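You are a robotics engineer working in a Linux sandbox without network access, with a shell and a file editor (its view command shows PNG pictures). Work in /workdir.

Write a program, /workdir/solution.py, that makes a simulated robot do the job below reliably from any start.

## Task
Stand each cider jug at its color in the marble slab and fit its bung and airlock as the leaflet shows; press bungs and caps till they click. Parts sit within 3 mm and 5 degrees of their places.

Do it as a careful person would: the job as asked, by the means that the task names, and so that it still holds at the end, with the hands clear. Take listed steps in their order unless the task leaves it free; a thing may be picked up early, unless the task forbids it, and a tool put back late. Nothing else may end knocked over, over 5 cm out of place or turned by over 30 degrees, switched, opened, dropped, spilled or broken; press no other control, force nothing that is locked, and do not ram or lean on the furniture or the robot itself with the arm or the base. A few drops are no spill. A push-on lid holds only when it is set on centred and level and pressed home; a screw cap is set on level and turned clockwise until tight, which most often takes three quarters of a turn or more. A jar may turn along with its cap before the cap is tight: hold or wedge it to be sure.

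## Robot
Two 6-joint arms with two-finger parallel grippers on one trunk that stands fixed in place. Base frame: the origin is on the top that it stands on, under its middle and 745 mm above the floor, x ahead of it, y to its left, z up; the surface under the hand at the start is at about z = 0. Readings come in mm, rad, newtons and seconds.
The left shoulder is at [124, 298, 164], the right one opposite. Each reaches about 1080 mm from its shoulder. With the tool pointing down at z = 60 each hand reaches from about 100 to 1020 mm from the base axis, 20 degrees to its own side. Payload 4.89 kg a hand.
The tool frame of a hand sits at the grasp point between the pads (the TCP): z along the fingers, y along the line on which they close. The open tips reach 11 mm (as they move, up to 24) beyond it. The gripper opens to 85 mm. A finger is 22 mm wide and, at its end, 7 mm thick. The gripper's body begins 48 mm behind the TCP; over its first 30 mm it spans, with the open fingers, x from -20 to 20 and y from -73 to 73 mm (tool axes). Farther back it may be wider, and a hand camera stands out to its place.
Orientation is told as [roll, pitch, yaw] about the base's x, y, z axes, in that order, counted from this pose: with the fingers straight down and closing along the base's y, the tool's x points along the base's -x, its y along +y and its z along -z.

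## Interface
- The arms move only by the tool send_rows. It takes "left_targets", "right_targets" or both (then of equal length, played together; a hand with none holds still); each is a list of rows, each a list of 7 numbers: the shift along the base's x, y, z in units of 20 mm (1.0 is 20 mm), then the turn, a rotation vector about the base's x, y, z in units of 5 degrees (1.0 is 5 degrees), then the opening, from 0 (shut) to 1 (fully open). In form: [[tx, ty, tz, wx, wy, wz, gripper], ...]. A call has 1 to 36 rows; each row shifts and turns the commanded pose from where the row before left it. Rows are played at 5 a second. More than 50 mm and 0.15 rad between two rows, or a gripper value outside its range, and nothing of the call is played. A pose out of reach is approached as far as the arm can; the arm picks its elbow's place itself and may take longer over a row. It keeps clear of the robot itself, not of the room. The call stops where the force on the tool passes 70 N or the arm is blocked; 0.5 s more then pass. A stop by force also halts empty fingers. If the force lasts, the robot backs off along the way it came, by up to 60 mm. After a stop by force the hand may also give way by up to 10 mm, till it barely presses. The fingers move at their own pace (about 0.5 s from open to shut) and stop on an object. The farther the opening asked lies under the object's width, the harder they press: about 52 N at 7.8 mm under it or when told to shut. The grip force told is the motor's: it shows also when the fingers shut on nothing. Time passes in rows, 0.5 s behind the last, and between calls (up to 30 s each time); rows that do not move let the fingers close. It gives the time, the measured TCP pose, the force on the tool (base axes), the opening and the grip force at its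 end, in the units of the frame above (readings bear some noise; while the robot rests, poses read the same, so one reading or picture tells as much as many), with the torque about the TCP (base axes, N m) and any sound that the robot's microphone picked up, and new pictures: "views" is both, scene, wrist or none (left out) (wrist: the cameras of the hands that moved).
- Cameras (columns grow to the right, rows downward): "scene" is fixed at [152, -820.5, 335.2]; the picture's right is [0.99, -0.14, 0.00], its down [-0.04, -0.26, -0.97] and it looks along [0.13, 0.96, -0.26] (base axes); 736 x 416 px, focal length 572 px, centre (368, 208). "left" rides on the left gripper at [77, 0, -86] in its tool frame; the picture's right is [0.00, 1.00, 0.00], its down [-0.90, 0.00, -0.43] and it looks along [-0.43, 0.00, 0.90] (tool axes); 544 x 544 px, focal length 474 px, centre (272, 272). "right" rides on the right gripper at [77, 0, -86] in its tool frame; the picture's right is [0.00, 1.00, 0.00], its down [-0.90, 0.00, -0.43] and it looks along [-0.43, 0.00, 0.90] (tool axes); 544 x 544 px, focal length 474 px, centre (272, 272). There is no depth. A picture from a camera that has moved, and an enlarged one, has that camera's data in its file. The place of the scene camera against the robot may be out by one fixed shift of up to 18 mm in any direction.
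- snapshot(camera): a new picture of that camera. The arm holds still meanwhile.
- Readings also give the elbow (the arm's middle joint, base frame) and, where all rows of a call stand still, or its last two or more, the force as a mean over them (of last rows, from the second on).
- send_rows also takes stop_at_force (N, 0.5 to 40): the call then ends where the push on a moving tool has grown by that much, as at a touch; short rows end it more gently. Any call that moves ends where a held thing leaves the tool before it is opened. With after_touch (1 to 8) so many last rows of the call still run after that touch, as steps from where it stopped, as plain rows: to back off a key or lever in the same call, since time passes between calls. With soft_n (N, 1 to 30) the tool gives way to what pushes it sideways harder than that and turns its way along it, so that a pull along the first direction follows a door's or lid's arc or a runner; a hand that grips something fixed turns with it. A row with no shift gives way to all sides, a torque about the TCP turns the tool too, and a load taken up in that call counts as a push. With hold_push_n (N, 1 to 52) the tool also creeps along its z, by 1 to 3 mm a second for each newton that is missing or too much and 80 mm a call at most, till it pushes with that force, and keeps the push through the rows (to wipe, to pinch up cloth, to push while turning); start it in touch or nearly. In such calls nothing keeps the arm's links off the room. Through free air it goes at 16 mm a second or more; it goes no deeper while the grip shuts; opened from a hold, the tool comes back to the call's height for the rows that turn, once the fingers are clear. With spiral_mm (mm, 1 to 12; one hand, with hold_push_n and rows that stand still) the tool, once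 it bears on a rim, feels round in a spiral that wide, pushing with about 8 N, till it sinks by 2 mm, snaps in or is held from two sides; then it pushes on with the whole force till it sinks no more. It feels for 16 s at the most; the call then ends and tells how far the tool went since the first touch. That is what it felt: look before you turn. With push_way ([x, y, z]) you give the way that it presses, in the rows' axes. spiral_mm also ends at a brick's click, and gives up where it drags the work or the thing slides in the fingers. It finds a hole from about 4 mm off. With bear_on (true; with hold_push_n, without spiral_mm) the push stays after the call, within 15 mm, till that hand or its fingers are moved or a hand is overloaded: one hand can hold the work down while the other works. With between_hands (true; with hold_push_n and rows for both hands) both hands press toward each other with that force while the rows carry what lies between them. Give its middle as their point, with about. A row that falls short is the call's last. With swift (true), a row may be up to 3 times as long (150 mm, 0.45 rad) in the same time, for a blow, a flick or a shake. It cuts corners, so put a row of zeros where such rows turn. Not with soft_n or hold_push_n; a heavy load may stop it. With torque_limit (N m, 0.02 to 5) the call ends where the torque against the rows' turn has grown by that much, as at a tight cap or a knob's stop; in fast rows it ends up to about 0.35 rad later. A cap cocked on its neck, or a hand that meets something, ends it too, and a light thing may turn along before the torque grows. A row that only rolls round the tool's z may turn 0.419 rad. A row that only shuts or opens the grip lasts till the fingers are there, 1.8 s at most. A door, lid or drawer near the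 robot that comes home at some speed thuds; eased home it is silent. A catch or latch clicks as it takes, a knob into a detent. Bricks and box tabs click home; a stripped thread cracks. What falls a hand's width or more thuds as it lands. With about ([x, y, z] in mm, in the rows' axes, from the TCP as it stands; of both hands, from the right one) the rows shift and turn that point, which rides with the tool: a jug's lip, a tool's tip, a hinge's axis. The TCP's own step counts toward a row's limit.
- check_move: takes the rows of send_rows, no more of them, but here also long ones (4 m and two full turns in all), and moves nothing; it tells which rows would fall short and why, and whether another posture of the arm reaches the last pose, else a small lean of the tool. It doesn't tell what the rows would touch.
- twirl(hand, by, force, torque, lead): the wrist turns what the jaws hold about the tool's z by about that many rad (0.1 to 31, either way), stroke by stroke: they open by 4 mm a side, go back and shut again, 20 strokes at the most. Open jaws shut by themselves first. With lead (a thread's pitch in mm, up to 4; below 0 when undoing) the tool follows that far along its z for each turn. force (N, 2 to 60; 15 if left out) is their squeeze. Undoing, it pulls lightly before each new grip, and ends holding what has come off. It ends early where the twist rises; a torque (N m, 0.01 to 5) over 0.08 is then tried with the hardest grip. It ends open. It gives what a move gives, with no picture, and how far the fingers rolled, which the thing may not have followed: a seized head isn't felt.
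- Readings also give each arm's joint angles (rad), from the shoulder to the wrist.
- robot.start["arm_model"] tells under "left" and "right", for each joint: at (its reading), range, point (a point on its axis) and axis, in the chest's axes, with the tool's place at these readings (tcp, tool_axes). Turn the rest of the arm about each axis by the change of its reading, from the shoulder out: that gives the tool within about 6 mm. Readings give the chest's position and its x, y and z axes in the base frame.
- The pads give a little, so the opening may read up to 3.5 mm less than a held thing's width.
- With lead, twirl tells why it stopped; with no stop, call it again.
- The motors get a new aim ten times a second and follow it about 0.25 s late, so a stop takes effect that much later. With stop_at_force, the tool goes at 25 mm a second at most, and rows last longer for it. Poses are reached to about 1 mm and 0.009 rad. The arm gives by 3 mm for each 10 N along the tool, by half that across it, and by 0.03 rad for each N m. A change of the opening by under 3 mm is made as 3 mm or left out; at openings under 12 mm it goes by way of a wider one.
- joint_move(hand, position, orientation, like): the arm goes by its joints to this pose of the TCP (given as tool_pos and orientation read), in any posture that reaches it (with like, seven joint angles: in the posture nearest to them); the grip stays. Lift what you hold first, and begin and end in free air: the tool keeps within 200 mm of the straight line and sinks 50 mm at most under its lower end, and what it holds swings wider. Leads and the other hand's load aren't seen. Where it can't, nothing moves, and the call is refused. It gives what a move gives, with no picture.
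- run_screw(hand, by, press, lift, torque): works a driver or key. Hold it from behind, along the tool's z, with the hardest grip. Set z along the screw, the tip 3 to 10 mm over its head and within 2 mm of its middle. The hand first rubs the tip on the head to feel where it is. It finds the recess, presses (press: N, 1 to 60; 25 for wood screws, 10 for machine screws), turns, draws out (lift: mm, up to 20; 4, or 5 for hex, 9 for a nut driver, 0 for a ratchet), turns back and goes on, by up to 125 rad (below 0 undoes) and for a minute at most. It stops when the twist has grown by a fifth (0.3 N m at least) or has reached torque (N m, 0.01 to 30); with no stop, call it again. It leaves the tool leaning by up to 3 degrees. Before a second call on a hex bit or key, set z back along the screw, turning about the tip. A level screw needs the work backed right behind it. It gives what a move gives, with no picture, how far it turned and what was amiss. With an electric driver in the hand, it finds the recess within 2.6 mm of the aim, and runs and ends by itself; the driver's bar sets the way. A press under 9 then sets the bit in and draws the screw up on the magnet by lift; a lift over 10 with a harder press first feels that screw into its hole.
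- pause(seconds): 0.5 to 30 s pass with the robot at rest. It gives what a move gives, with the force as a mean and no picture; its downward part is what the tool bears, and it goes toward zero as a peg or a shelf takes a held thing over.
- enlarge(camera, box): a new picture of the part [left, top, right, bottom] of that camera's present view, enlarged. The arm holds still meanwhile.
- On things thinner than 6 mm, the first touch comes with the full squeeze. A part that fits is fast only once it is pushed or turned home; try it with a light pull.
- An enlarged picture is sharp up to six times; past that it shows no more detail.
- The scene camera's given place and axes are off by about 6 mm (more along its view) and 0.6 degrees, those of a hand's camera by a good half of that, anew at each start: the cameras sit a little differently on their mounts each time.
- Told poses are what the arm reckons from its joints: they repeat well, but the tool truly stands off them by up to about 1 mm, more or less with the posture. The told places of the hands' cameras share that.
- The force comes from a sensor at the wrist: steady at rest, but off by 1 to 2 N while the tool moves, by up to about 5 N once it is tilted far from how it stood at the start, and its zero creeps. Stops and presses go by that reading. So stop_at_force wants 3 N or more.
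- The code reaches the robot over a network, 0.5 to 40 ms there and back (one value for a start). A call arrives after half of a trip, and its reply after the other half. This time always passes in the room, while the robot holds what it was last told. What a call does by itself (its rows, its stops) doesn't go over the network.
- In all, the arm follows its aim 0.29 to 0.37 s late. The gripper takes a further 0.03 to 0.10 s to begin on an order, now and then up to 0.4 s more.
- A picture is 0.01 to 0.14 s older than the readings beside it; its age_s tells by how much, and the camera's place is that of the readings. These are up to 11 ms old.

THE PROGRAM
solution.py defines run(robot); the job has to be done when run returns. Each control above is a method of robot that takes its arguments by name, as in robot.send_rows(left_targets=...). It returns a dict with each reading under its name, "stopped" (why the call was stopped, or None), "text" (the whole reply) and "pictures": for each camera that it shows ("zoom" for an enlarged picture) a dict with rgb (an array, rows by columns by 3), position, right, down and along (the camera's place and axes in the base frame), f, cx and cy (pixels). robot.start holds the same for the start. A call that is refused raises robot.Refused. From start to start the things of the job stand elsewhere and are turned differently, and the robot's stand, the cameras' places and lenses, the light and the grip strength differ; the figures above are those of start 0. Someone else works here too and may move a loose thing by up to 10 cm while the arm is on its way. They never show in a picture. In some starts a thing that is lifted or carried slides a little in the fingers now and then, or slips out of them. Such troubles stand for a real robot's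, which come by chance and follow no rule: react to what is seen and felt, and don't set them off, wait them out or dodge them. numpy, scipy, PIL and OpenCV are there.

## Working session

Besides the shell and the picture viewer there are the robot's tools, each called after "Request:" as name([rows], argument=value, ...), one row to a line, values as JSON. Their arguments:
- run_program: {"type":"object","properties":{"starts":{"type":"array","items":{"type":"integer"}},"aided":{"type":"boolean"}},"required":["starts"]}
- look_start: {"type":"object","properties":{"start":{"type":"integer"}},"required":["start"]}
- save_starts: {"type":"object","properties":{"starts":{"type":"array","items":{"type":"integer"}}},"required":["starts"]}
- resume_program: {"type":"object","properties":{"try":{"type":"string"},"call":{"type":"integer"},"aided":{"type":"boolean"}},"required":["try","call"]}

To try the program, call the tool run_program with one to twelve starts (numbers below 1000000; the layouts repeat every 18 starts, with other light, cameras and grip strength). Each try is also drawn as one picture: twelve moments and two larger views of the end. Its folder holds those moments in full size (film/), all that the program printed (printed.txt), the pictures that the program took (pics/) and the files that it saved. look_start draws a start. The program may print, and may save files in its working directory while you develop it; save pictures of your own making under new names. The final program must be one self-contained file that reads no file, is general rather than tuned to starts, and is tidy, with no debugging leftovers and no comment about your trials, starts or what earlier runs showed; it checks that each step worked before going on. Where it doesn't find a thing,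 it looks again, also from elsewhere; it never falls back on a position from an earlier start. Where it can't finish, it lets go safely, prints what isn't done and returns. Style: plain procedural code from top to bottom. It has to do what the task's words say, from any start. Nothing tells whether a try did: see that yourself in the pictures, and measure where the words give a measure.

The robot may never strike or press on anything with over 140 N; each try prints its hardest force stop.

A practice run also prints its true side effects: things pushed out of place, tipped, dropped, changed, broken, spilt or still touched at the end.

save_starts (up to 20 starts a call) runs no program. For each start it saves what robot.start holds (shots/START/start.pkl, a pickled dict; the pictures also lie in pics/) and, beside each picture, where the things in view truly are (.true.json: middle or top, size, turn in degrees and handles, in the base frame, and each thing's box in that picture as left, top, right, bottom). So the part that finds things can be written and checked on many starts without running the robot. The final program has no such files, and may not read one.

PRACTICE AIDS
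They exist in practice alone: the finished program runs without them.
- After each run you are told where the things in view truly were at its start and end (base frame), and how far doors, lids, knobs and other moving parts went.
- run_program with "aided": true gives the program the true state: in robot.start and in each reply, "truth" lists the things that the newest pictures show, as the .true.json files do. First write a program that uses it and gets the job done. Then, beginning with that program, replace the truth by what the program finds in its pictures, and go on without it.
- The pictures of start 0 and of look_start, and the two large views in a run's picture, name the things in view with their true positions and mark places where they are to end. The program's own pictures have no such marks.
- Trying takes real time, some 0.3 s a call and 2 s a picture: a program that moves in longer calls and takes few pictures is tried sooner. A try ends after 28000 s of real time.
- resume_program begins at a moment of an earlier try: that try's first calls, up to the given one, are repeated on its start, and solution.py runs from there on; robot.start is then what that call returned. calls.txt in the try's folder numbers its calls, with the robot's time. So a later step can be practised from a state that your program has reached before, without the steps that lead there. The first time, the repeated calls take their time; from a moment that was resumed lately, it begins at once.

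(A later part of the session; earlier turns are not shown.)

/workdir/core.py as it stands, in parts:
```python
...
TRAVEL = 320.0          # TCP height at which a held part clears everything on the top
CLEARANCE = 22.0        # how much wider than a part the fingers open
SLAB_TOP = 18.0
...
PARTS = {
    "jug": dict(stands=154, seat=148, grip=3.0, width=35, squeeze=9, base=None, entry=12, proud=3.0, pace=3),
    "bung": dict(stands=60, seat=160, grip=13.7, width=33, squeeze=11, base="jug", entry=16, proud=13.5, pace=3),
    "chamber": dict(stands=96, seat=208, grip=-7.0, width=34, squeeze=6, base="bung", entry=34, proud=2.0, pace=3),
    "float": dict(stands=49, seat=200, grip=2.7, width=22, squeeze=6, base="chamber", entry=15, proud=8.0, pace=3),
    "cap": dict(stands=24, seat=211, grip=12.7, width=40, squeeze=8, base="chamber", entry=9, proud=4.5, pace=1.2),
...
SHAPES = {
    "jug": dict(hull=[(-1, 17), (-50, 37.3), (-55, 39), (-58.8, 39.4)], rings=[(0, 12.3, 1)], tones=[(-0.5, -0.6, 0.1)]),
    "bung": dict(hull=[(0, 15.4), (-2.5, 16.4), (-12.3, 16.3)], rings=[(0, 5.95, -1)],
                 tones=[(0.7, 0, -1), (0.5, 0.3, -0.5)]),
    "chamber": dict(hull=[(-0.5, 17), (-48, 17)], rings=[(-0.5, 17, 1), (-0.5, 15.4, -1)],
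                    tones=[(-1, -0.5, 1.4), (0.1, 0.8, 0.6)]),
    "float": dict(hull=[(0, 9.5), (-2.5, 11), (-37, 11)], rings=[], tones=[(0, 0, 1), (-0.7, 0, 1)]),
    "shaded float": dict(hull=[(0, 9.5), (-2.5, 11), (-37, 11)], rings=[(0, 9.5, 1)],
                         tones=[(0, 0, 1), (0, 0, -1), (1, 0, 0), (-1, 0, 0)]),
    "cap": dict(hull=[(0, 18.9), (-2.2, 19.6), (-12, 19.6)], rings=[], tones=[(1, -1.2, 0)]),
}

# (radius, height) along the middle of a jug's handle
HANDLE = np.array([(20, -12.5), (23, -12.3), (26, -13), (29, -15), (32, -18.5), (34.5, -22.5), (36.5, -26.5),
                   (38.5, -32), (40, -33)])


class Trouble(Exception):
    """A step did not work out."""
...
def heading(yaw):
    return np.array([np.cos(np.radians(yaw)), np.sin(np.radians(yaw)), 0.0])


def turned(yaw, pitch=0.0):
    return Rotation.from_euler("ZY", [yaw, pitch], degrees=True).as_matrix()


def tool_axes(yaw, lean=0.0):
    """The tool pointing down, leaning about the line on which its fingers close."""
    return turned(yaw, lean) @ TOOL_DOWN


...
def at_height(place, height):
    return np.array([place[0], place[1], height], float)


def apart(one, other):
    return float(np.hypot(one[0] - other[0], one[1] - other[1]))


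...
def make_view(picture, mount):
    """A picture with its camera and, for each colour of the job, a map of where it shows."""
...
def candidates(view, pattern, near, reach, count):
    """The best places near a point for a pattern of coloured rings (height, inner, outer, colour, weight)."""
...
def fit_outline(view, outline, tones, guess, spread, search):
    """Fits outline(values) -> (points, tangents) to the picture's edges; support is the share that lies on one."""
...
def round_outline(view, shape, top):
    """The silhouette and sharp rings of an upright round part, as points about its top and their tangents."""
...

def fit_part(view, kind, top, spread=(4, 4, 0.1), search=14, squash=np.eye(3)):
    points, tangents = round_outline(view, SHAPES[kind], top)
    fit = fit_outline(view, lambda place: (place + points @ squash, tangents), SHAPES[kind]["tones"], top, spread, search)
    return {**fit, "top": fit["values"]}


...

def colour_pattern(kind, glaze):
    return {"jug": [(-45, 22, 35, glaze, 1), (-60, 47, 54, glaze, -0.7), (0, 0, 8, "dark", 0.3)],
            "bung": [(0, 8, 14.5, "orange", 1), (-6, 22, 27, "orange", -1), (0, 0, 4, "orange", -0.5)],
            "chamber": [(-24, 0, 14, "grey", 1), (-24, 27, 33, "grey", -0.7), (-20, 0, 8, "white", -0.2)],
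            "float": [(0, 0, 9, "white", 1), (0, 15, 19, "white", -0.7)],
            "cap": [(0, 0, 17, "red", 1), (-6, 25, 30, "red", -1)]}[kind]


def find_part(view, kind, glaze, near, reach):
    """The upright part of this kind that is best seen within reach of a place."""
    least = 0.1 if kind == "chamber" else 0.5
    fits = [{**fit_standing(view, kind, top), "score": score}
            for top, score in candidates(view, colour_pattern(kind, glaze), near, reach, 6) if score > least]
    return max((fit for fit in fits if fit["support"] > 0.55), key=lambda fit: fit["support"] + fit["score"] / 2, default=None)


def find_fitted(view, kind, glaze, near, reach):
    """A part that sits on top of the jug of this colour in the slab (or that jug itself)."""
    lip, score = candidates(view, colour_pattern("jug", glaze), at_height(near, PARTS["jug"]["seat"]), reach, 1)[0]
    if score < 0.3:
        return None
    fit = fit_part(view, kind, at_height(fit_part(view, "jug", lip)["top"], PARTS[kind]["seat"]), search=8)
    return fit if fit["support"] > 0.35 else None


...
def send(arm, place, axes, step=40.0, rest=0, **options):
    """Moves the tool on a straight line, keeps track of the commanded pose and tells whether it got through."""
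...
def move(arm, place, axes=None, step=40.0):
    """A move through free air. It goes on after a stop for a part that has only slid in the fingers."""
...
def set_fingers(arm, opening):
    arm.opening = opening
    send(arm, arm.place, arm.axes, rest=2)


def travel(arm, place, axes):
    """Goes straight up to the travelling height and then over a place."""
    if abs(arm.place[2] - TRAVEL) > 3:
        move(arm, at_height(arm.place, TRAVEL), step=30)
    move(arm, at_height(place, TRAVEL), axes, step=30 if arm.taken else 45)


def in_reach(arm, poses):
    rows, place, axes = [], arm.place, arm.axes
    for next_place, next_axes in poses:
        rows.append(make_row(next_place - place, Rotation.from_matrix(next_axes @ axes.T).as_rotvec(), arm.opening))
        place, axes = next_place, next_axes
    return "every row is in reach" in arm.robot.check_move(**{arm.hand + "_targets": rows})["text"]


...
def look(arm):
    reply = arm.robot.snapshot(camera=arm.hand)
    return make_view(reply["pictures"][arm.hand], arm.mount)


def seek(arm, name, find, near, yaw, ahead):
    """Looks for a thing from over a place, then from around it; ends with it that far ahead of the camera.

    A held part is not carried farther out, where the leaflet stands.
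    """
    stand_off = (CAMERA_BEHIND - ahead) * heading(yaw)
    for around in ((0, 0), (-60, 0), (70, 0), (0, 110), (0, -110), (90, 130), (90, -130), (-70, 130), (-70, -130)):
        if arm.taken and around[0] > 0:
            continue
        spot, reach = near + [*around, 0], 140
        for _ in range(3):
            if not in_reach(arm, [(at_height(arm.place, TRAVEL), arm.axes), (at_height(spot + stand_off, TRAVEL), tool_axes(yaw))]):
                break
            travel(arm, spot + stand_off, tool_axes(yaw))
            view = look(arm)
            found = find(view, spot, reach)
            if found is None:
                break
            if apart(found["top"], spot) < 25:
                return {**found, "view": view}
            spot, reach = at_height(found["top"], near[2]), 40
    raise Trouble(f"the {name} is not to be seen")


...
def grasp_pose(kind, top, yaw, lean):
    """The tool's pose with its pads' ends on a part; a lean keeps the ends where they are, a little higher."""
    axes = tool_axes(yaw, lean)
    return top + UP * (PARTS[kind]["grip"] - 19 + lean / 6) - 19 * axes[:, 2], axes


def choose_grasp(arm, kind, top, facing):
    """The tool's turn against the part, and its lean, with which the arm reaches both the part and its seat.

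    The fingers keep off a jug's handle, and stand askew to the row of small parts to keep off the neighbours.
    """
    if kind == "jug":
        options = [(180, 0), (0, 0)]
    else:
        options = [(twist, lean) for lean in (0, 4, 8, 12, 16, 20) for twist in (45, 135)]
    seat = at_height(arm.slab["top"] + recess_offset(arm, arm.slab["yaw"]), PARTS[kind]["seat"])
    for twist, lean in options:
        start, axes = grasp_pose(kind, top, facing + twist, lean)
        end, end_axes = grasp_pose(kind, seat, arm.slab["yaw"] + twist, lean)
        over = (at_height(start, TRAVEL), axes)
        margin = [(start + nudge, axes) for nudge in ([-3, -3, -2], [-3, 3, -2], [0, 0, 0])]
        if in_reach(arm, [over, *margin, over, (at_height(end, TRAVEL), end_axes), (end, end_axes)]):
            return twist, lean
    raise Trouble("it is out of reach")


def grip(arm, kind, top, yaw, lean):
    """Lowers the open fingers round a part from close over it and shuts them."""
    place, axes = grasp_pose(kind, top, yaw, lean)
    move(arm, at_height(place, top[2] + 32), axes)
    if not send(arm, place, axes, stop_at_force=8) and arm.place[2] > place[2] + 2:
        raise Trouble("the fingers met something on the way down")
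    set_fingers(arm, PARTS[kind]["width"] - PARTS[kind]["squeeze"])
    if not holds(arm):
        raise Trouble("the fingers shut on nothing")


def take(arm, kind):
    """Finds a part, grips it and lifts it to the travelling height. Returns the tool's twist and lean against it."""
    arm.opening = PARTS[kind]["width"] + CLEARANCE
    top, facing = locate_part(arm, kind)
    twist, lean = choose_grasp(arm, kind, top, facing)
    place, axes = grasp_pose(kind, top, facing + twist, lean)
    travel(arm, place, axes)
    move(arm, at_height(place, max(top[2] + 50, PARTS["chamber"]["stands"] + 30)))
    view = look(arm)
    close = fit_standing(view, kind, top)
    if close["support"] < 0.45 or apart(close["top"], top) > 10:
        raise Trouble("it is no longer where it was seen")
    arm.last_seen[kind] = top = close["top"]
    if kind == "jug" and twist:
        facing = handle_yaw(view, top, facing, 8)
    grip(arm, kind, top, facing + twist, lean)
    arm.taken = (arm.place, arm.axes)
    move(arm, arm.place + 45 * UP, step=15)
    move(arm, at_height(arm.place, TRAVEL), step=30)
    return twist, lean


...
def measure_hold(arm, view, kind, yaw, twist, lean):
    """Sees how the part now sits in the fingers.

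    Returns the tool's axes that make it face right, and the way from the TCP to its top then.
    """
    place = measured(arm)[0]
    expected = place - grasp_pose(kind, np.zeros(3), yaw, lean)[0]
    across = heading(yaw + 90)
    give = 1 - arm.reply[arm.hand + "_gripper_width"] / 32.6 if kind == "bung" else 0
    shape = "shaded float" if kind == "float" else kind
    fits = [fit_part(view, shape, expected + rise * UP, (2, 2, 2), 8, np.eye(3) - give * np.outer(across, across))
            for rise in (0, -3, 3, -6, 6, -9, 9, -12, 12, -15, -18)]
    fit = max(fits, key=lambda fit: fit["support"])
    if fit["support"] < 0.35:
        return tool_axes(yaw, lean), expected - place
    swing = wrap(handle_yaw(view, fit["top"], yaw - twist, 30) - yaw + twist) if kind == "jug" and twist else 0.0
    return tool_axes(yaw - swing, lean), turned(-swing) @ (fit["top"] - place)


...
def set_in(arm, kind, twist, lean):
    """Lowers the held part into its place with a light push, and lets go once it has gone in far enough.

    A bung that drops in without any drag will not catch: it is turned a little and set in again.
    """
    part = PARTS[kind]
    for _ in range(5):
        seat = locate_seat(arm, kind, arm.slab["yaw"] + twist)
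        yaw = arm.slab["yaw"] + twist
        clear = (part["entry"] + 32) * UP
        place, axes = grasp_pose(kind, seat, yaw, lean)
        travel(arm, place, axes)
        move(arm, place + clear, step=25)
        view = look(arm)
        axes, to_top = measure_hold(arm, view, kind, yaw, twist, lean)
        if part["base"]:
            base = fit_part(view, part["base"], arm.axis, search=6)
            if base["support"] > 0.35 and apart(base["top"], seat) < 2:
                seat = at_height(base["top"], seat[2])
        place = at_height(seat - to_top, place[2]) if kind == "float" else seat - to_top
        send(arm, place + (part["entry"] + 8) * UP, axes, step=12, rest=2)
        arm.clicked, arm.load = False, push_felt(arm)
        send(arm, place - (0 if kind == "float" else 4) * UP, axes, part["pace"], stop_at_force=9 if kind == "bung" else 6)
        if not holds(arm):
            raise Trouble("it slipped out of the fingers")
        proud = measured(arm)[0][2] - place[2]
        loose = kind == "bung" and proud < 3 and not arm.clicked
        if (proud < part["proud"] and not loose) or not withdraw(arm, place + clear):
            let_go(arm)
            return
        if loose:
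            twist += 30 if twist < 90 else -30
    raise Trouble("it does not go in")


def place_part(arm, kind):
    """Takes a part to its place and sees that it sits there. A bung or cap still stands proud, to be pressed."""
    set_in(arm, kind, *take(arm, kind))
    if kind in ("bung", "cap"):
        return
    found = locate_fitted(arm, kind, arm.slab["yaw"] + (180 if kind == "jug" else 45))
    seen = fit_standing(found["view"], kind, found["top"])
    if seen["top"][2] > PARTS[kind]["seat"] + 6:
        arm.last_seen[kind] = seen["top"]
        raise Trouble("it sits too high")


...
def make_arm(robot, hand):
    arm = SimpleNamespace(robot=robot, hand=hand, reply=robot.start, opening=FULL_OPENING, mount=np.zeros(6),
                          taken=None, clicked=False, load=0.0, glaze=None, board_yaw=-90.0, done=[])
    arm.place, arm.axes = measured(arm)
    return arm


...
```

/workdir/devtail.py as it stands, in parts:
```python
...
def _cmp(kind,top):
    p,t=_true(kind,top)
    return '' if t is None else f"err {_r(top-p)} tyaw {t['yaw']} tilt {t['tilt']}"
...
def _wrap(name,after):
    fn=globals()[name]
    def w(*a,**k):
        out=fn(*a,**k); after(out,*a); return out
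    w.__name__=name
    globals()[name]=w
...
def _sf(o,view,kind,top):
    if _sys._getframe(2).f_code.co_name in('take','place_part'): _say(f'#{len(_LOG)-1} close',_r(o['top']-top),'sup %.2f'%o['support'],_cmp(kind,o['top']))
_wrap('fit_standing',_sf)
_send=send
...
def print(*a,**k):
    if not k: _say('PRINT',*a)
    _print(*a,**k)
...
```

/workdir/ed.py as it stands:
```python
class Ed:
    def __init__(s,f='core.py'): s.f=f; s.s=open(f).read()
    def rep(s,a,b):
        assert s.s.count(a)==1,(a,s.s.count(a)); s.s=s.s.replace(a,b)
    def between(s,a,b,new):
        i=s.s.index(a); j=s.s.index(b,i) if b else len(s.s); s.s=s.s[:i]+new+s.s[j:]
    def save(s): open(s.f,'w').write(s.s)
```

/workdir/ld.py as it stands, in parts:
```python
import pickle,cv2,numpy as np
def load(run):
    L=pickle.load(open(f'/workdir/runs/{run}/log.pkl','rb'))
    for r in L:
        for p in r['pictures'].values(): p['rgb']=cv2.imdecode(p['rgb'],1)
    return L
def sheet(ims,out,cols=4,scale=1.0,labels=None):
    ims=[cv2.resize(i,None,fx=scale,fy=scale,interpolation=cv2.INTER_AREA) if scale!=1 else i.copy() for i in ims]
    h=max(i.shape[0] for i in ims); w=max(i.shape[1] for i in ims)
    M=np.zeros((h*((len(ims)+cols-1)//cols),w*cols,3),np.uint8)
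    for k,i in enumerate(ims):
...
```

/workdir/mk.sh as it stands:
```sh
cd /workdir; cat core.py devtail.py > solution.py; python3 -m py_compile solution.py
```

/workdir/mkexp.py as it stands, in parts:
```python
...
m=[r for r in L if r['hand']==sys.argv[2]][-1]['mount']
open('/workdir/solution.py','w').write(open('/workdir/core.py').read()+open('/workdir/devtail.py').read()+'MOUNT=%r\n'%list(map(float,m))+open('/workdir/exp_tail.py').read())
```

View /tmp/s.png

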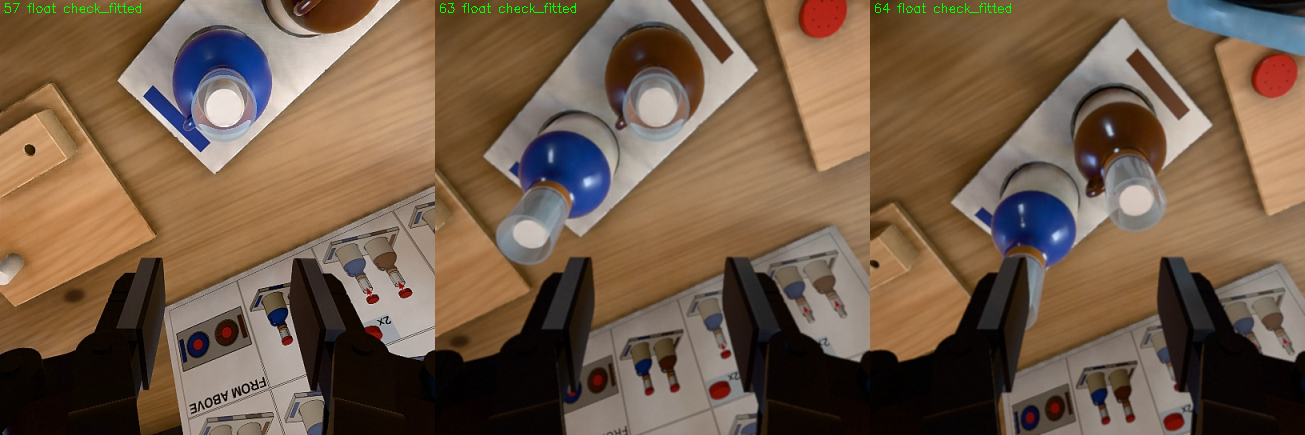

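```bash
cd /workdir && cat > ff.py <<'E'
from hf import *
import importlib
def build(runs):
    S=[]
    for d in sorted(sum([glob.glob('runs/'+a+'*') for a in runs],[])):
        L=pickle.load(open(d+'/log.pkl','rb'))
        for i,r in enumerate(L):
            k,_,tag=r['tag'].partition(' ')
            if tag=='locate_seat' and k!='jug': kind=C.PARTS[k]['base']
            elif tag in('check_fitted','align_handle','press_home'): kind=k
            else: continue
            h=r['hand']; glaze='blue' if h=='left' else 'brown'
            j=[t for t in r.get('truth',[]) if glaze+' stoneware' in t['name']]
            nm={'jug':glaze+' stoneware','cap':'airlock cap'}.get(kind,kind)
            c=[t for t in r.get('truth',[]) if nm in t['name'] and j and C.apart(t['centre'],j[0]['centre'])<8]
            if not c: continue
            t=c[0]; true=np.array([*t['centre'][:2],t['foot_top_z'][1]])-(C.heading(t['yaw']) if kind=='jug' else 0)
            S.append(dict(name=d[5:]+f' {i}',pic=r['pictures'][h],mount=r['mount'],kind=kind,tag=r['tag'],glaze=glaze,true=true))
    pickle.dump(S,open('/tmp/ff.pkl','wb')); return S
def test(fn,S,off=0,kinds=None):
    rng=np.random.default_rng(0); R={}
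    for s in S:
        if kinds and s['kind'] not in kinds: continue
        v=C.make_view({**s['pic'],'rgb':cv2.imdecode(s['pic']['rgb'],1)},s['mount'])
        f=fn(v,s['kind'],s['glaze'],s['true']+[*rng.normal(0,1,2),0]+off*C.heading(rng.uniform(0,360)),140)
        e=np.nan if f is None else C.apart(f['top'],s['true'])
        R.setdefault(s['tag'],[]).append((e,np.nan if f is None else f['support']))
        if not e<2.6: print('  ',s['name'],s['tag'],'%.1f'%e,f and round(f['support'],2))
    for k,v in R.items():
        v=np.array(v); print(k,len(v),'none',np.isnan(v[:,0]).sum(),'err mean %.2f max %.1f sup min %.2f mean %.2f'%(np.nanmean(v[:,0]),np.nanmax(v[:,0]),np.nanmin(v[:,1]),np.nanmean(v[:,1])))
if __name__=='__main__':
    S=build(['022','026','032']); test(C.find_fitted,S)
E
time python3 ff.py
```

```text
   026_start25 33 bung locate_seat 2.8 0.76
   032_start35 63 float check_fitted nan None
   032_start35 66 float check_fitted nan None
   032_start35 69 float check_fitted 4.7 0.44
   032_start35 70 float check_fitted nan None
   032_start35 71 float check_fitted nan None
   032_start35 72 float check_fitted nan None
   032_start35 73 float check_fitted nan None
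   032_start35 74 float check_fitted nan None
jug check_fitted 56 none 0 err mean 0.97 max 2.6 sup min 0.60 mean 0.73
jug align_handle 56 none 0 err mean 0.88 max 2.2 sup min 0.61 mean 0.75
bung locate_seat 56 none 0 err mean 1.08 max 2.8 sup min 0.60 mean 0.73
bung align_handle 56 none 0 err mean 0.94 max 2.5 sup min 0.76 mean 0.86
chamber locate_seat 56 none 0 err mean 1.10 max 2.2 sup min 0.73 mean 0.85
chamber check_fitted 56 none 0 err mean 1.00 max 2.3 sup min 0.76 mean 0.92
float locate_seat 55 none 0 err mean 0.97 max 2.3 sup min 0.76 mean 0.92
float check_fitted 66 none 7 err mean 1.16 max 4.7 sup min 0.44 mean 0.70
cap locate_seat 54 none 0 err mean 0.99 max 2.2 sup min 0.71 mean 0.87
real	0m34.281s
user	1m6.528s
sys	0m0.432s
```

```bash
cd /workdir && cat > ff2.py <<'E'
from ff import *
S=[s for s in pickle.load(open('/tmp/ff.pkl','rb')) if s['tag'] in('float check_fitted','float locate_seat','cap locate_seat')]
for s in S:
    v=C.make_view({**s['pic'],'rgb':cv2.imdecode(s['pic']['rgb'],1)},s['mount']); s['ch']=C.find_fitted(v,'chamber',s['glaze'],C.at_height(s['true'],208),140)
    v.pop('colours'); v.pop('picture'); v['rgb']=v['rgb'].astype(np.float16); s['v']=v
print('chamber none',[s['name'] for s in S if s['ch'] is None]); S=[s for s in S if s['ch']]
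for name,shape in {'old':C.SHAPES['float'],
  'disc':dict(hull=[(0,9.5)],rings=[],tones=[(0,0,1)]),
  'disc rgb':dict(hull=[(0,9.5)],rings=[],tones=[(0.4,0.4,0.4)]),
  'disc10':dict(hull=[(0,9.9)],rings=[],tones=[(0.4,0.4,0.4)]),
  'disc+':dict(hull=[(0,9.5),(-2.5,11)],rings=[(0,9.5,1)],tones=[(0.4,0.4,0.4)]),
  'disc+2':dict(hull=[(0,9.5),(-2.5,11)],rings=[],tones=[(0.4,0.4,0.4),(0,0,1)]),
  }.items():
    C.SHAPES['x']=shape; R={}
    for s in S:
        f=C.fit_part({**s['v'],'rgb':s['v']['rgb'].astype(np.float32)},'x',C.at_height(s['ch']['top'],200),search=12)
        R.setdefault(s['tag'],[]).append([f['support'],C.apart(f['top'],s['ch']['top']),C.apart(f['top'],s['true'])])
    print(name)
    for k,v in R.items(): v=np.array(v); print('   ',k,'sup',np.percentile(v[:,0],[0,5,50,100]).round(2),'off',np.percentile(v[:,1],[50,90,100]).round(1),'err',np.percentile(v[:,2],[50,100]).round(1))
E
python3 ff2.py
```

```text
chamber none ['032_start35 66', '032_start35 69', '032_start35 71', '032_start35 72', '032_start35 74']
old
    float locate_seat sup [0.14 0.15 0.38 0.46] off [3.  4.6 6.3] err [3.1 6.2]
    float check_fitted sup [0.3  0.52 0.69 1.  ] off [0.6 1.7 8.3] err [1.1 8.1]
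    cap locate_seat sup [0.45 0.53 0.7  0.99] off [0.7 1.4 2.6] err [1.4 3.6]
disc
    float locate_seat sup [0.1  0.13 0.32 0.37] off [1.6 4.9 5.6] err [1.9 6.7]
    float check_fitted sup [0.33 0.36 0.58 0.75] off [0.8 1.8 2.4] err [1.1 2.8]
    cap locate_seat sup [0.36 0.38 0.59 0.73] off [0.7 1.6 2.4] err [1.4 3.5]
disc rgb
    float locate_seat sup [0.18 0.24 0.32 0.42] off [1.5 5.5 5.8] err [1.8 6.3]
    float check_fitted sup [0.33 0.36 0.6  0.73] off [0.8 1.9 2.9] err [1.1 2.9]
    cap locate_seat sup [0.35 0.38 0.6  0.76] off [0.7 1.8 2.9] err [1.4 4.1]
disc10
    float locate_seat sup [0.13 0.15 0.21 0.24] off [1.3 5.1 6.1] err [1.6 6.5]
    float check_fitted sup [0.6  0.63 0.77 0.89] off [1.  1.7 3. ] err [1.4 2.7]
    cap locate_seat sup [0.59 0.63 0.77 0.84] off [1.1 1.8 3. ] err [1.8 4.1]
disc+
    float locate_seat sup [0.11 0.12 0.16 0.19] off [1.6 3.6 6.8] err [1.7 7.3]
    float check_fitted sup [0.37 0.38 0.62 0.81] off [0.6 1.4 2.5] err [1.1 3.1]
    cap locate_seat sup [0.3  0.34 0.61 0.82] off [0.7 1.9 2.5] err [1.5 3.6]
disc+2
    float locate_seat sup [0.12 0.15 0.23 0.29] off [2.4 3.4 6.8] err [2.5 8.3]
    float check_fitted sup [0.34 0.36 0.43 0.83] off [1.2 2.5 3.5] err [2.  3.8]
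    cap locate_seat sup [0.33 0.35 0.43 0.87] off [1.2 2.5 3.2] err [1.9 4.5]
```

```bash
cd /workdir && python3 - <<'E'
s=open('ff2.py').read()
i=s.index("{'old'"); j=s.index("}.items()")
s=s[:i]+"{r:dict(hull=[(0,r)],rings=[],tones=[(0.4,0.4,0.4)]) for r in (10.0,10.15,10.3,10.5)"+s[j:]
open('ff2.py','w').write(s)
E
python3 ff2.py; cat > ff3.py <<'E'
from ff import *
from core import *
def ff(view, kind, glaze, near, reach):
    lip, score = candidates(view, colour_pattern("jug", glaze), at_height(near, PARTS["jug"]["seat"]), reach, 1)[0]
    if score < 0.3:
        return None
    starts = [fit_part(view, "jug", lip)["top"], lip, near]
    fit = max((fit_part(view, kind, at_height(start, PARTS[kind]["seat"])) for start in starts), key=lambda fit: fit["support"])
    return fit if fit["support"] > 0.45 else None
S=pickle.load(open('/tmp/ff.pkl','rb'))
for s in S:
    if s['kind']=='float': s['kind']='chamber'; s['true'][2]=208
test(ff,S); print('moved'); test(ff,S,40)
E
python3 ff3.py
```

```text
chamber none ['032_start35 66', '032_start35 69', '032_start35 71', '032_start35 72', '032_start35 74']
10.0
    float locate_seat sup [0.11 0.16 0.19 0.23] off [1.3 5.1 6.2] err [1.6 6.4]
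    float check_fitted sup [0.65 0.71 0.8  0.86] off [1.  1.8 3. ] err [1.4 2.7]
    cap locate_seat sup [0.67 0.72 0.78 0.88] off [1.1 1.8 3. ] err [1.8 4.1]
10.15
    float locate_seat sup [0.1  0.14 0.19 0.23] off [1.7 5.  6.1] err [1.7 6.5]
    float check_fitted sup [0.56 0.71 0.79 0.91] off [1.1 1.8 3. ] err [1.4 2.6]
    cap locate_seat sup [0.68 0.72 0.78 0.88] off [1.1 1.8 3. ] err [1.8 4.1]
10.3
    float locate_seat sup [0.11 0.14 0.21 0.23] off [2.2 4.9 7.2] err [2.1 6.6]
    float check_fitted sup [0.4  0.61 0.73 0.84] off [1.1 1.8 2.9] err [1.5 2.7]
    cap locate_seat sup [0.61 0.62 0.73 0.82] off [1.1 1.8 2.9] err [1.9 4.1]
10.5
    float locate_seat sup [0.09 0.16 0.22 0.25] off [2.5 4.2 7. ] err [2.4 7.1]
    float check_fitted sup [0.36 0.47 0.54 0.7 ] off [1.2 1.9 3. ] err [1.7 3. ]
    cap locate_seat sup [0.46 0.46 0.53 0.7 ] off [1.3 2.  2.9] err [1.9 4.2]
   026_start25 33 bung locate_seat 2.9 0.79
   032_start35 66 float check_fitted nan None
   032_start35 69 float check_fitted nan None
   032_start35 71 float check_fitted nan None
   032_start35 72 float check_fitted nan None
   032_start35 74 float check_fitted nan None
jug check_fitted 56 none 0 err mean 0.97 max 2.6 sup min 0.61 mean 0.74
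jug align_handle 56 none 0 err mean 0.88 max 2.2 sup min 0.61 mean 0.75
bung locate_seat 56 none 0 err mean 1.08 max 2.9 sup min 0.60 mean 0.74
bung align_handle 56 none 0 err mean 0.94 max 2.5 sup min 0.79 mean 0.86
chamber locate_seat 56 none 0 err mean 1.10 max 2.2 sup min 0.75 mean 0.86
chamber check_fitted 56 none 0 err mean 1.00 max 2.3 sup min 0.79 mean 0.93
float locate_seat 55 none 0 err mean 0.97 max 2.3 sup min 0.76 mean 0.92
float check_fitted 66 none 5 err mean 1.00 max 2.4 sup min 0.55 mean 0.86
cap locate_seat 54 none 0 err mean 0.99 max 2.2 sup min 0.74 mean 0.87
moved
   026_start25 33 bung locate_seat 2.9 0.8
   032_start35 66 float check_fitted nan None
   032_start35 69 float check_fitted nan None
   032_start35 71 float check_fitted nan None
   032_start35 72 float check_fitted nan None
   032_start35 74 float check_fitted nan None
jug check_fitted 56 none 0 err mean 0.97 max 2.6 sup min 0.60 mean 0.74
jug align_handle 56 none 0 err mean 0.88 max 2.2 sup min 0.62 mean 0.75
bung locate_seat 56 none 0 err mean 1.08 max 2.9 sup min 0.59 mean 0.74
bung align_handle 56 none 0 err mean 0.94 max 2.5 sup min 0.75 mean 0.86
chamber locate_seat 56 none 0 err mean 1.10 max 2.2 sup min 0.73 mean 0.85
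chamber check_fitted 56 none 0 err mean 1.00 max 2.2 sup min 0.77 mean 0.92
float locate_seat 55 none 0 err mean 0.97 max 2.3 sup min 0.77 mean 0.92
float check_fitted 66 none 5 err mean 1.00 max 2.4 sup min 0.55 mean 0.86
cap locate_seat 54 none 0 err mean 0.99 max 2.2 sup min 0.72 mean 0.87
```

```bash
cd /workdir && python3 - <<'E'
s=open('ff2.py').read()
i=s.index("{r:dict("); j=s.index("}.items()")
s=s[:i]+"{(h,r):dict(hull=[(h,r)],rings=[],tones=[(0.4,0.4,0.4)]) for h,r in ((-1,10.1),(-2,10.15),(-3,10.2),(-4,10.3),(1,10))"+s[j:]
open('ff2.py','w').write(s)
E
python3 ff2.py | grep -v "float locate"; python3 - <<'E'
import sys; sys.path.insert(0,'/workdir')
from ld import *
L=load('032_start35'); ims=[]
p=list(L[63]['pictures'].values())[0]['rgb']; ims.append(cv2.resize(p[70:190,215:335],None,fx=5,fy=5,interpolation=cv2.INTER_CUBIC))
p=list(L[57]['pictures'].values())[0]['rgb']; ims.append(cv2.resize(p[70:190,220:340],None,fx=5,fy=5,interpolation=cv2.INTER_CUBIC))
sheet(ims,'/tmp/s.png',2)
E
```

```text
chamber none ['032_start35 66', '032_start35 69', '032_start35 71', '032_start35 72', '032_start35 74']
(-1, 10.1)
    float check_fitted sup [0.66 0.71 0.8  0.88] off [1.1 1.9 3.2] err [1.5 2.8]
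    cap locate_seat sup [0.68 0.71 0.79 0.91] off [1.2 1.9 3.1] err [1.9 4.3]
(-2, 10.15)
    float check_fitted sup [0.61 0.71 0.8  0.9 ] off [1.3 2.1 3.4] err [1.8 3. ]
    cap locate_seat sup [0.69 0.71 0.79 0.92] off [1.3 2.  3.3] err [2.1 4.4]
(-3, 10.2)
    float check_fitted sup [0.59 0.72 0.79 0.89] off [1.5 2.2 3.5] err [1.9 3.1]
    cap locate_seat sup [0.69 0.73 0.79 0.91] off [1.4 2.2 3.5] err [2.2 4.6]
(-4, 10.3)
    float check_fitted sup [0.54 0.72 0.79 0.88] off [1.6 2.4 3.7] err [2.1 3.3]
    cap locate_seat sup [0.71 0.72 0.78 0.89] off [1.6 2.4 3.6] err [2.3 4.8]
(1, 10)
    float check_fitted sup [0.63 0.72 0.8  0.89] off [0.9 1.6 2.8] err [1.4 2.5]
    cap locate_seat sup [0.69 0.72 0.79 0.9 ] off [1.  1.6 2.8] err [1.8 4. ]
```

View /tmp/s.png

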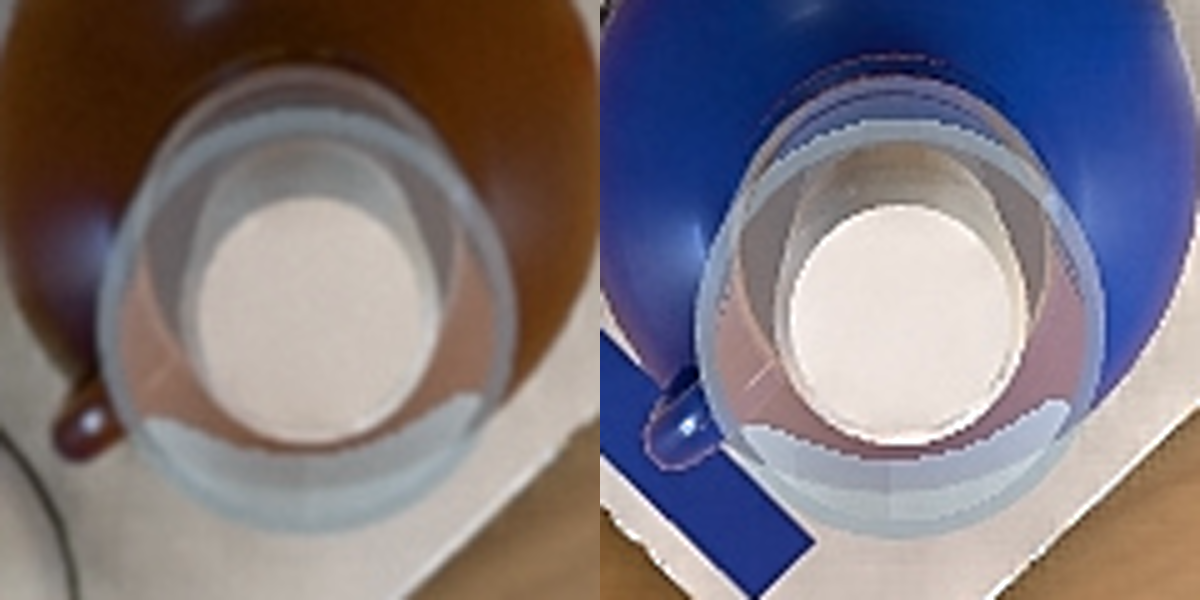

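```bash
cd /workdir && python3 - <<'E'
from ed import Ed
e=Ed()
e.rep('''CLEARANCE = 22.0 ''','''HOVER = 34.0            # TCP height over a part's top for the last look before gripping it
CLEARANCE = 22.0 ''')
e.rep('''    "shaded float": dict(hull=[(0, 9.5), (-2.5, 11), (-37, 11)], rings=[(0, 9.5, 1)],
                         tones=[(0, 0, 1), (0, 0, -1), (1, 0, 0), (-1, 0, 0)]),
    "cap": dict(hull=[(0, 18.9), (-2.2, 19.6), (-12, 19.6)], rings=[], tones=[(1, -1.2, 0)]),
}
''','''    "cap": dict(hull=[(0, 18.9), (-2.2, 19.6), (-12, 19.6)], rings=[], tones=[(1, -1.2, 0)]),
}
# In the hand's shade the float may be darker than its background; in its chamber only its top shows well.
SHADED = {**SHAPES, "float": dict(hull=SHAPES["float"]["hull"], rings=[(0, 9.5, 1)],
                                  tones=[(0, 0, 1), (0, 0, -1), (1, 0, 0), (-1, 0, 0)])}
FITTED = {**SHAPES, "float": dict(hull=[(0, 10)], rings=[], tones=[(0.4, 0.4, 0.4)])}
''')
e.between('def fit_part(','def colour_pattern','''def fit_part(view, shape, top, spread=(4, 4, 0.1), search=14, squash=np.eye(3)):
    points, tangents = round_outline(view, shape, top)
    fit = fit_outline(view, lambda place: (place + points @ squash, tangents), shape["tones"], top, spread, search)
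    return {**fit, "top": fit["values"]}


def fit_standing(view, shape, top):
    """An upright part near a place, at that height unless its size in the picture clearly tells another."""
    level = fit_part(view, shape, top)
    if level["support"] > 0.6:
        return level
    sight = (view["place"] - top) / (view["place"] - top)[2]
    others = [fit_part(view, shape, top + rise * sight, (4, 4, 4)) for rise in (-12, -6, 6, 12)]
    free = max(others, key=lambda fit: fit["support"])
    return free if free["support"] > level["support"] + 0.2 else level


''')
e.rep('fit_standing(view, kind, top), "score"','fit_standing(view, SHAPES[kind], top), "score"')
e.rep('''    fit = fit_part(view, kind, at_height(fit_part(view, "jug", lip)["top"], PARTS[kind]["seat"]), search=8)
    return fit if fit["support"] > 0.35 else None
''','''    fits = [fit_part(view, FITTED[kind], at_height(start, PARTS[kind]["seat"]))
            for start in (fit_part(view, SHAPES["jug"], lip)["top"], lip, near)]
    return max((fit for fit in fits if fit["support"] > 0.42), key=lambda fit: fit["support"], default=None)
''')
e.rep('''            if not in_reach(arm, [(at_height(arm.place, TRAVEL), arm.axes), (at_height(spot + stand_off, TRAVEL), tool_axes(yaw))]):
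                break
            travel(arm, spot + stand_off, tool_axes(yaw))
''','''            viewpoint = (at_height(spot + stand_off, TRAVEL), tool_axes(yaw))
            if not in_reach(arm, [(at_height(arm.place, TRAVEL), arm.axes), viewpoint]):
                break
            travel(arm, *viewpoint)
''')
e.rep('''    The fingers keep off a jug's handle, and stand askew to the row of small parts to keep off the neighbours.
''','''    The fingers keep off a jug's handle, and stand askew to the row of small parts to keep off the neighbours.
    Where they were blocked, they come from other sides.
''')
e.rep('for twist in (45, 135)]','for twist in np.roll([45, 135, 0, 90], -arm.blocked)[:2]]')
e.between('def grip(arm','    set_fingers(arm, PARTS[kind]["width"] - PARTS','''def lower(arm, place):
    """Lowers the open fingers, ready to stop at a touch."""
    if not send(arm, place, arm.axes, stop_at_force=8) and arm.place[2] > place[2] + 2:
        arm.blocked += 1
        raise Trouble("the fingers met something on the way down")


def grip(arm, kind, top, yaw, lean):
    """Lowers the open fingers round a part from close over it and shuts them."""
    place, axes = grasp_pose(kind, top, yaw, lean)
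    move(arm, at_height(place, top[2] + HOVER), axes)
    lower(arm, place)
''')
e.rep('''    move(arm, at_height(place, max(top[2] + 50, PARTS["chamber"]["stands"] + 30)))
    view = look(arm)
    close = fit_standing(view, kind, top)
''','''    move(arm, at_height(place, max(top[2], PARTS["chamber"]["stands"]) + HOVER))
    lower(arm, at_height(place, top[2] + HOVER))
    view = look(arm)
    close = fit_standing(view, SHADED[kind], top)
''')
e.rep('''    arm.taken = (arm.place, arm.axes)
''','''    arm.taken, arm.blocked = (arm.place, arm.axes), 0
''')
e.rep('''    shape = "shaded float" if kind == "float" else kind
    fits = [fit_part(view, shape, expected''','''    fits = [fit_part(view, SHADED[kind], expected''')
e.rep('base = fit_part(view, part["base"], arm.axis, search=6)','base = fit_part(view, SHAPES[part["base"]], arm.axis, search=6)')
e.rep('''    part = PARTS[kind]
    for _ in range(5):''','''    part, further = PARTS[kind], 30 if twist < 90 else -30
    for _ in range(5):''')
e.rep('twist += 30 if twist < 90 else -30','twist += further')
e.rep('seen = fit_standing(found["view"], kind, found["top"])','seen = fit_standing(found["view"], FITTED[kind], found["top"])')
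e.rep('clicked=False, load=0.0,','clicked=False, load=0.0, blocked=0,')
e.save()
d=Ed('devtail.py')
d.rep("""'sup %.2f'%o['support'],_cmp(kind,o['top']))
_wrap('fit_standing'""","""'sup %.2f'%o['support'],_cmp(_T['kind'],o['top']))
_wrap('fit_standing'""")
d.save()
E
awk 'length>130' core.py; grep -n "fit_part(\|fit_standing(" core.py | cut -c1-140; python3 - <<'E'
import sys; sys.path.insert(0,'/workdir')
from ff import *
S=pickle.load(open('/tmp/ff.pkl','rb')); test(C.find_fitted,S,0,['float'])
E
cat > exp_tail.py <<'E'
_si=set_in
def set_in(arm,kind,twist,lean):
    if kind=='bung': twist+= 40 if arm.hand=='left' else 65
    if kind=='jug': twist+= 0.001
    return _si(arm,kind,twist,lean)
_mh=measure_hold
def measure_hold(arm,view,kind,*a):
    axes,to_top=_mh(arm,view,kind,*a)
    if kind=='jug': axes=turned(12 if arm.hand=='left' else -20)@axes
    return axes,to_top
E
cat core.py devtail.py exp_tail.py > solution.py
```

```text
267:def fit_part(view, shape, top, spread=(4, 4, 0.1), search=14, squash=np.eye(3)):
273:def fit_standing(view, shape, top):
275:    level = fit_part(view, shape, top)
279:    others = [fit_part(view, shape, top + rise * sight, (4, 4, 4)) for rise in (-12, -6, 6, 12)]
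295:    fits = [{**fit_standing(view, SHAPES[kind], top), "score": score}
305:    fits = [fit_part(view, FITTED[kind], at_height(start, PARTS[kind]["seat"]))
306:            for start in (fit_part(view, SHAPES["jug"], lip)["top"], lip, near)]
567:    close = fit_standing(view, SHADED[kind], top)
597:    fits = [fit_part(view, SHADED[kind], expected + rise * UP, (2, 2, 2), 8, np.eye(3) - give * np.outer(across, across))
633:            base = fit_part(view, SHAPES[part["base"]], arm.axis, search=6)
658:    seen = fit_standing(found["view"], FITTED[kind], found["top"])
   022_start17 57 float check_fitted 2.7 0.82
   032_start35 66 float check_fitted nan None
   032_start35 69 float check_fitted nan None
   032_start35 71 float check_fitted nan None
   032_start35 72 float check_fitted nan None
   032_start35 74 float check_fitted nan None
float check_fitted 66 none 5 err mean 1.47 max 2.7 sup min 0.67 mean 0.80
```

Request:
run_program(starts=[36,40], aided=true)

```text
start 36: the program ran to its end; ended at 563 s after 458 calls; force stops 0; side effects: none; picture: runs/033_start36/film.png
truly, at the start (base frame, mm): marble jug slab middle [269.0, 53.0, 9.0], turned -85.0 degrees; brown stoneware jug middle [370.0, -196.0, 83.0], turned -55.0 degrees; airlock chamber middle [270.0, -172.0, 55.0], turned -90.0 degrees; airlock float middle [370.0, -300.0, 31.0], turned -90.0 degrees; blue stoneware jug middle [367.0, 395.0, 83.0], turned -50.0 degrees; airlock chamber middle [265.0, 410.0, 55.0], turned -85.0 degrees; airlock float middle [375.0, 291.0, 31.0], turned -85.0 degrees; rubber bung middle [270.0, -235.0, 46.0], turned -90.0 degrees; airlock cap middle [275.0, -308.0, 18.0], turned -90.0 degrees; rubber bung middle [270.0, 348.0, 46.0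], turned -85.0 degrees; airlock cap middle [281.0, 275.0, 18.0], turned -85.0 degrees; airlock leaflet middle [608.0, 93.0, 133.0], turned -86.0 degrees; blue jug board middle [326.0, 347.0, 24.0], turned -85.0 degrees; brown jug board middle [325.0, -240.0, 24.0], turned -90.0 degrees
truly, at the end (base frame, mm): marble jug slab middle [269.0, 53.0, 9.0], turned -85.0 degrees; brown stoneware jug middle [264.0, 106.0, 77.0], turned -86.0 degrees; airlock chamber middle [264.0, 107.0, 167.0], turned -84.0 degrees; airlock float middle [264.0, 107.0, 182.0], turned -85.0 degrees; blue stoneware jug middle [272.0, -4.0, 77.0], turned -86.0 degrees; airlock chamber middle [272.0, -4.0, 167.0], turned -85.0 degrees; airlock float middle [271.0, -4.0, 182.0], turned -87.0 degrees; rubber bung middle [264.0, 107.0, 146.0], turned -81.0 degrees; airlock cap middle [264.0, 107.0, 205.0], turned -86.0 degrees; rubber bung middle [272.0, -3.0, 146.0], turned 10.0 degrees; airlock cap middle [272.0, -4.0, 205.0], turned -86.0 degrees; small green t-shirt middle [317.0, -526.0, 32.0], its own corners (two of the hem, then the upper outer ends) [[241.0, -531.0, 2.0], [311.0, -523.0, 1.0], [370.0, -620.0, 1.0], [264.0, -456.0, 1.0]], the middle of its top edge [409.0, -552.0, 2.0], 20% lying open; blue jug board middle [326.0, 347.0, 24.0], turned -85.0 degrees; brown jug board middle [325.0, -240.0, 24.0], turned -90.0 degrees
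Both jugs stand in the slab with bungs and airlocks fitted.

start 40: the program ran to its end; ended at 579 s after 469 calls; force stops 0; side effects: none; picture: runs/033_start40/film.png
truly, at the start (base frame, mm): marble jug slab middle [274.0, 108.0, 9.0], turned -106.0 degrees; brown stoneware jug middle [370.0, -146.0, 83.0], turned -55.0 degrees; airlock chamber middle [270.0, -122.0, 55.0], turned -90.0 degrees; airlock float middle [370.0, -250.0, 31.0], turned -90.0 degrees; blue stoneware jug middle [380.0, 466.0, 83.0], turned -56.0 degrees; airlock float middle [377.0, 362.0, 31.0], turned -91.0 degrees; rubber bung middle [270.0, -185.0, 46.0], turned -90.0 degrees; airlock cap middle [275.0, -258.0, 18.0], turned -90.0 degrees; airlock cap middle [282.0, 356.0, 18.0], turned -91.0 degrees; airlock leaflet middle [594.0, 145.0, 133.0], turned -96.0 degrees; brown jug board middle [325.0, -190.0, 24.0], turned -90.0 degrees
truly, at the end (base frame, mm): marble jug slab middle [274.0, 108.0, 9.0], turned -106.0 degrees; brown stoneware jug middle [290.0, 160.0, 77.0], turned -107.0 degrees; airlock chamber middle [290.0, 161.0, 167.0], turned -106.0 degrees; airlock float middle [290.0, 160.0, 182.0], turned -108.0 degrees; blue stoneware jug middle [261.0, 54.0, 77.0], turned -103.0 degrees; airlock chamber middle [262.0, 55.0, 167.0], turned -106.0 degrees; airlock float middle [261.0, 55.0, 182.0], turned -105.0 degrees; rubber bung middle [290.0, 160.0, 146.0], turned -101.0 degrees; airlock cap middle [290.0, 161.0, 205.0], turned -107.0 degrees; rubber bung middle [261.0, 55.0, 146.0], turned -19.0 degrees; airlock cap middle [262.0, 55.0, 205.0], turned -106.0 degrees; small green t-shirt middle [317.0, -476.0, 32.0], its own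 corners (two of the hem, then the upper outer ends) [[241.0, -481.0, 2.0], [311.0, -473.0, 1.0], [370.0, -570.0, 1.0], [264.0, -406.0, 1.0]], the middle of its top edge [409.0, -502.0, 2.0], 20% lying open; blue jug board middle [334.0, 424.0, 24.0], turned -91.0 degrees
right arm, place part cap - it is no longer where it was seen
Both jugs stand in the slab with bungs and airlocks fitted.
```

```bash
cd /workdir && ./mk.sh
awk '/=====/{k=$4} (k=="jug"||k=="bung") && /handle|WITHDRAW|guard|press|slab yaw|=====|!!/' runs/033_start40/out.txt | cut -c1-110; grep -h close runs/033*/out.txt | awk '{print $8}' | tr '\n' ' '
```

```text
[58] ===== left jug call 52
[59] handle -55.5 err [1.9, 0.4, -0.0] tyaw -56.0 tilt 0
[66] handle -57.0 err [0.9, 0.3, 0.0] tyaw -56.0 tilt 0
[83] handle -100.9 err [0.2, -0.2, -0.7] tyaw -100.0 tilt 0
[87]   guard 6 stopped off [0.0, 0.2, 4.3] F [-0.3, -0.4, -6.1]
[93] handle -94.8 err [1.2, 1.3, 0.0] tyaw -93.0 tilt 0
[106] handle -104.3 err [1.1, 1.5, 0.0] tyaw -103.0 tilt 0
[106] slab yaw -105.8 sup 0.89
[109] ===== right jug call 94
[112] handle -54.5 err [1.1, 0.9, 0.0] tyaw -55.0 tilt 0
[118] handle -55.0 err [0.4, -0.2, 0.0] tyaw -55.0 tilt 0
[134] handle -105.9 err [-0.4, -0.4, 0.3] tyaw -106.0 tilt 0
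[139]   guard 6 stopped off [0.2, -0.9, 4.4] F [-0.6, 0.3, -5.2]
[145] handle -124.4 err [-0.0, -0.2, 0.0] tyaw -125.0 tilt 0
[159] handle -107.8 err [-0.1, 1.0, 0.0] tyaw -107.0 tilt 0
[159] slab yaw -105.3 sup 0.76
[163] ===== left bung call 136
[190]   guard 9 stopped off [-0.2, 0.2, 3.8] F [0.1, -0.3, 1.0]
[194] WITHDRAW True
[204]   guard 9 stopped off [0.1, 0.0, 3.5] F [0.4, -0.2, 0.9]
[207] WITHDRAW True
[217]   guard 9 stopped off [0.6, -0.5, 13.6] F [0.3, 0.5, -3.5]
[228]   guard 5 stopped off [-0.1, -0.7, 14.9] F [0.2, 0.2, 1.3]
[235]    !! ['heard: snap']
[235]   press [6, 9, 14, 17, 22, 27, 30, 29] z 184.6 True
[242] handle -104.3 err [0.3, 1.1, 0.0] tyaw -103.0 tilt 0
[242] slab yaw -105.8 sup 0.59
[245] ===== right bung call 201
[272]   guard 9 through off [-0.4, 0.5, 3.6] F [-1.7, -0.5, 7.0]
[276] WITHDRAW True
[286]   guard 9 stopped off [-0.4, 0.1, 4.1] F [-0.5, 0.9, 1.5]
[289] WITHDRAW True
[299]   guard 9 stopped off [0.2, -0.1, 11.9] F [0.1, 1.3, -3.4]
[307]   guard 5 stopped off [-0.2, -0.1, 13.5] F [-0.7, 0.3, 0.5]
[314]    !! ['heard: snap']
[314]   press [4, 8, 13, 17, 20, 24, 28, 27] z 184.0 True
[321] handle -107.8 err [0.2, -0.4, 0.0] tyaw -107.0 tilt 0
[321] slab yaw -105.3 sup 0.75
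0.74 0.77 0.77 0.74 0.80 0.65 0.94 0.96 0.96 0.95 0.89 0.78 0.84 0.80 0.97 0.91 0.73 0.77 0.65 0.64 0.71 0.63 0.93 0.94 0.91 0.90 0.92 0.70 0.81 0.71 0.87 0.00 0.92 
```

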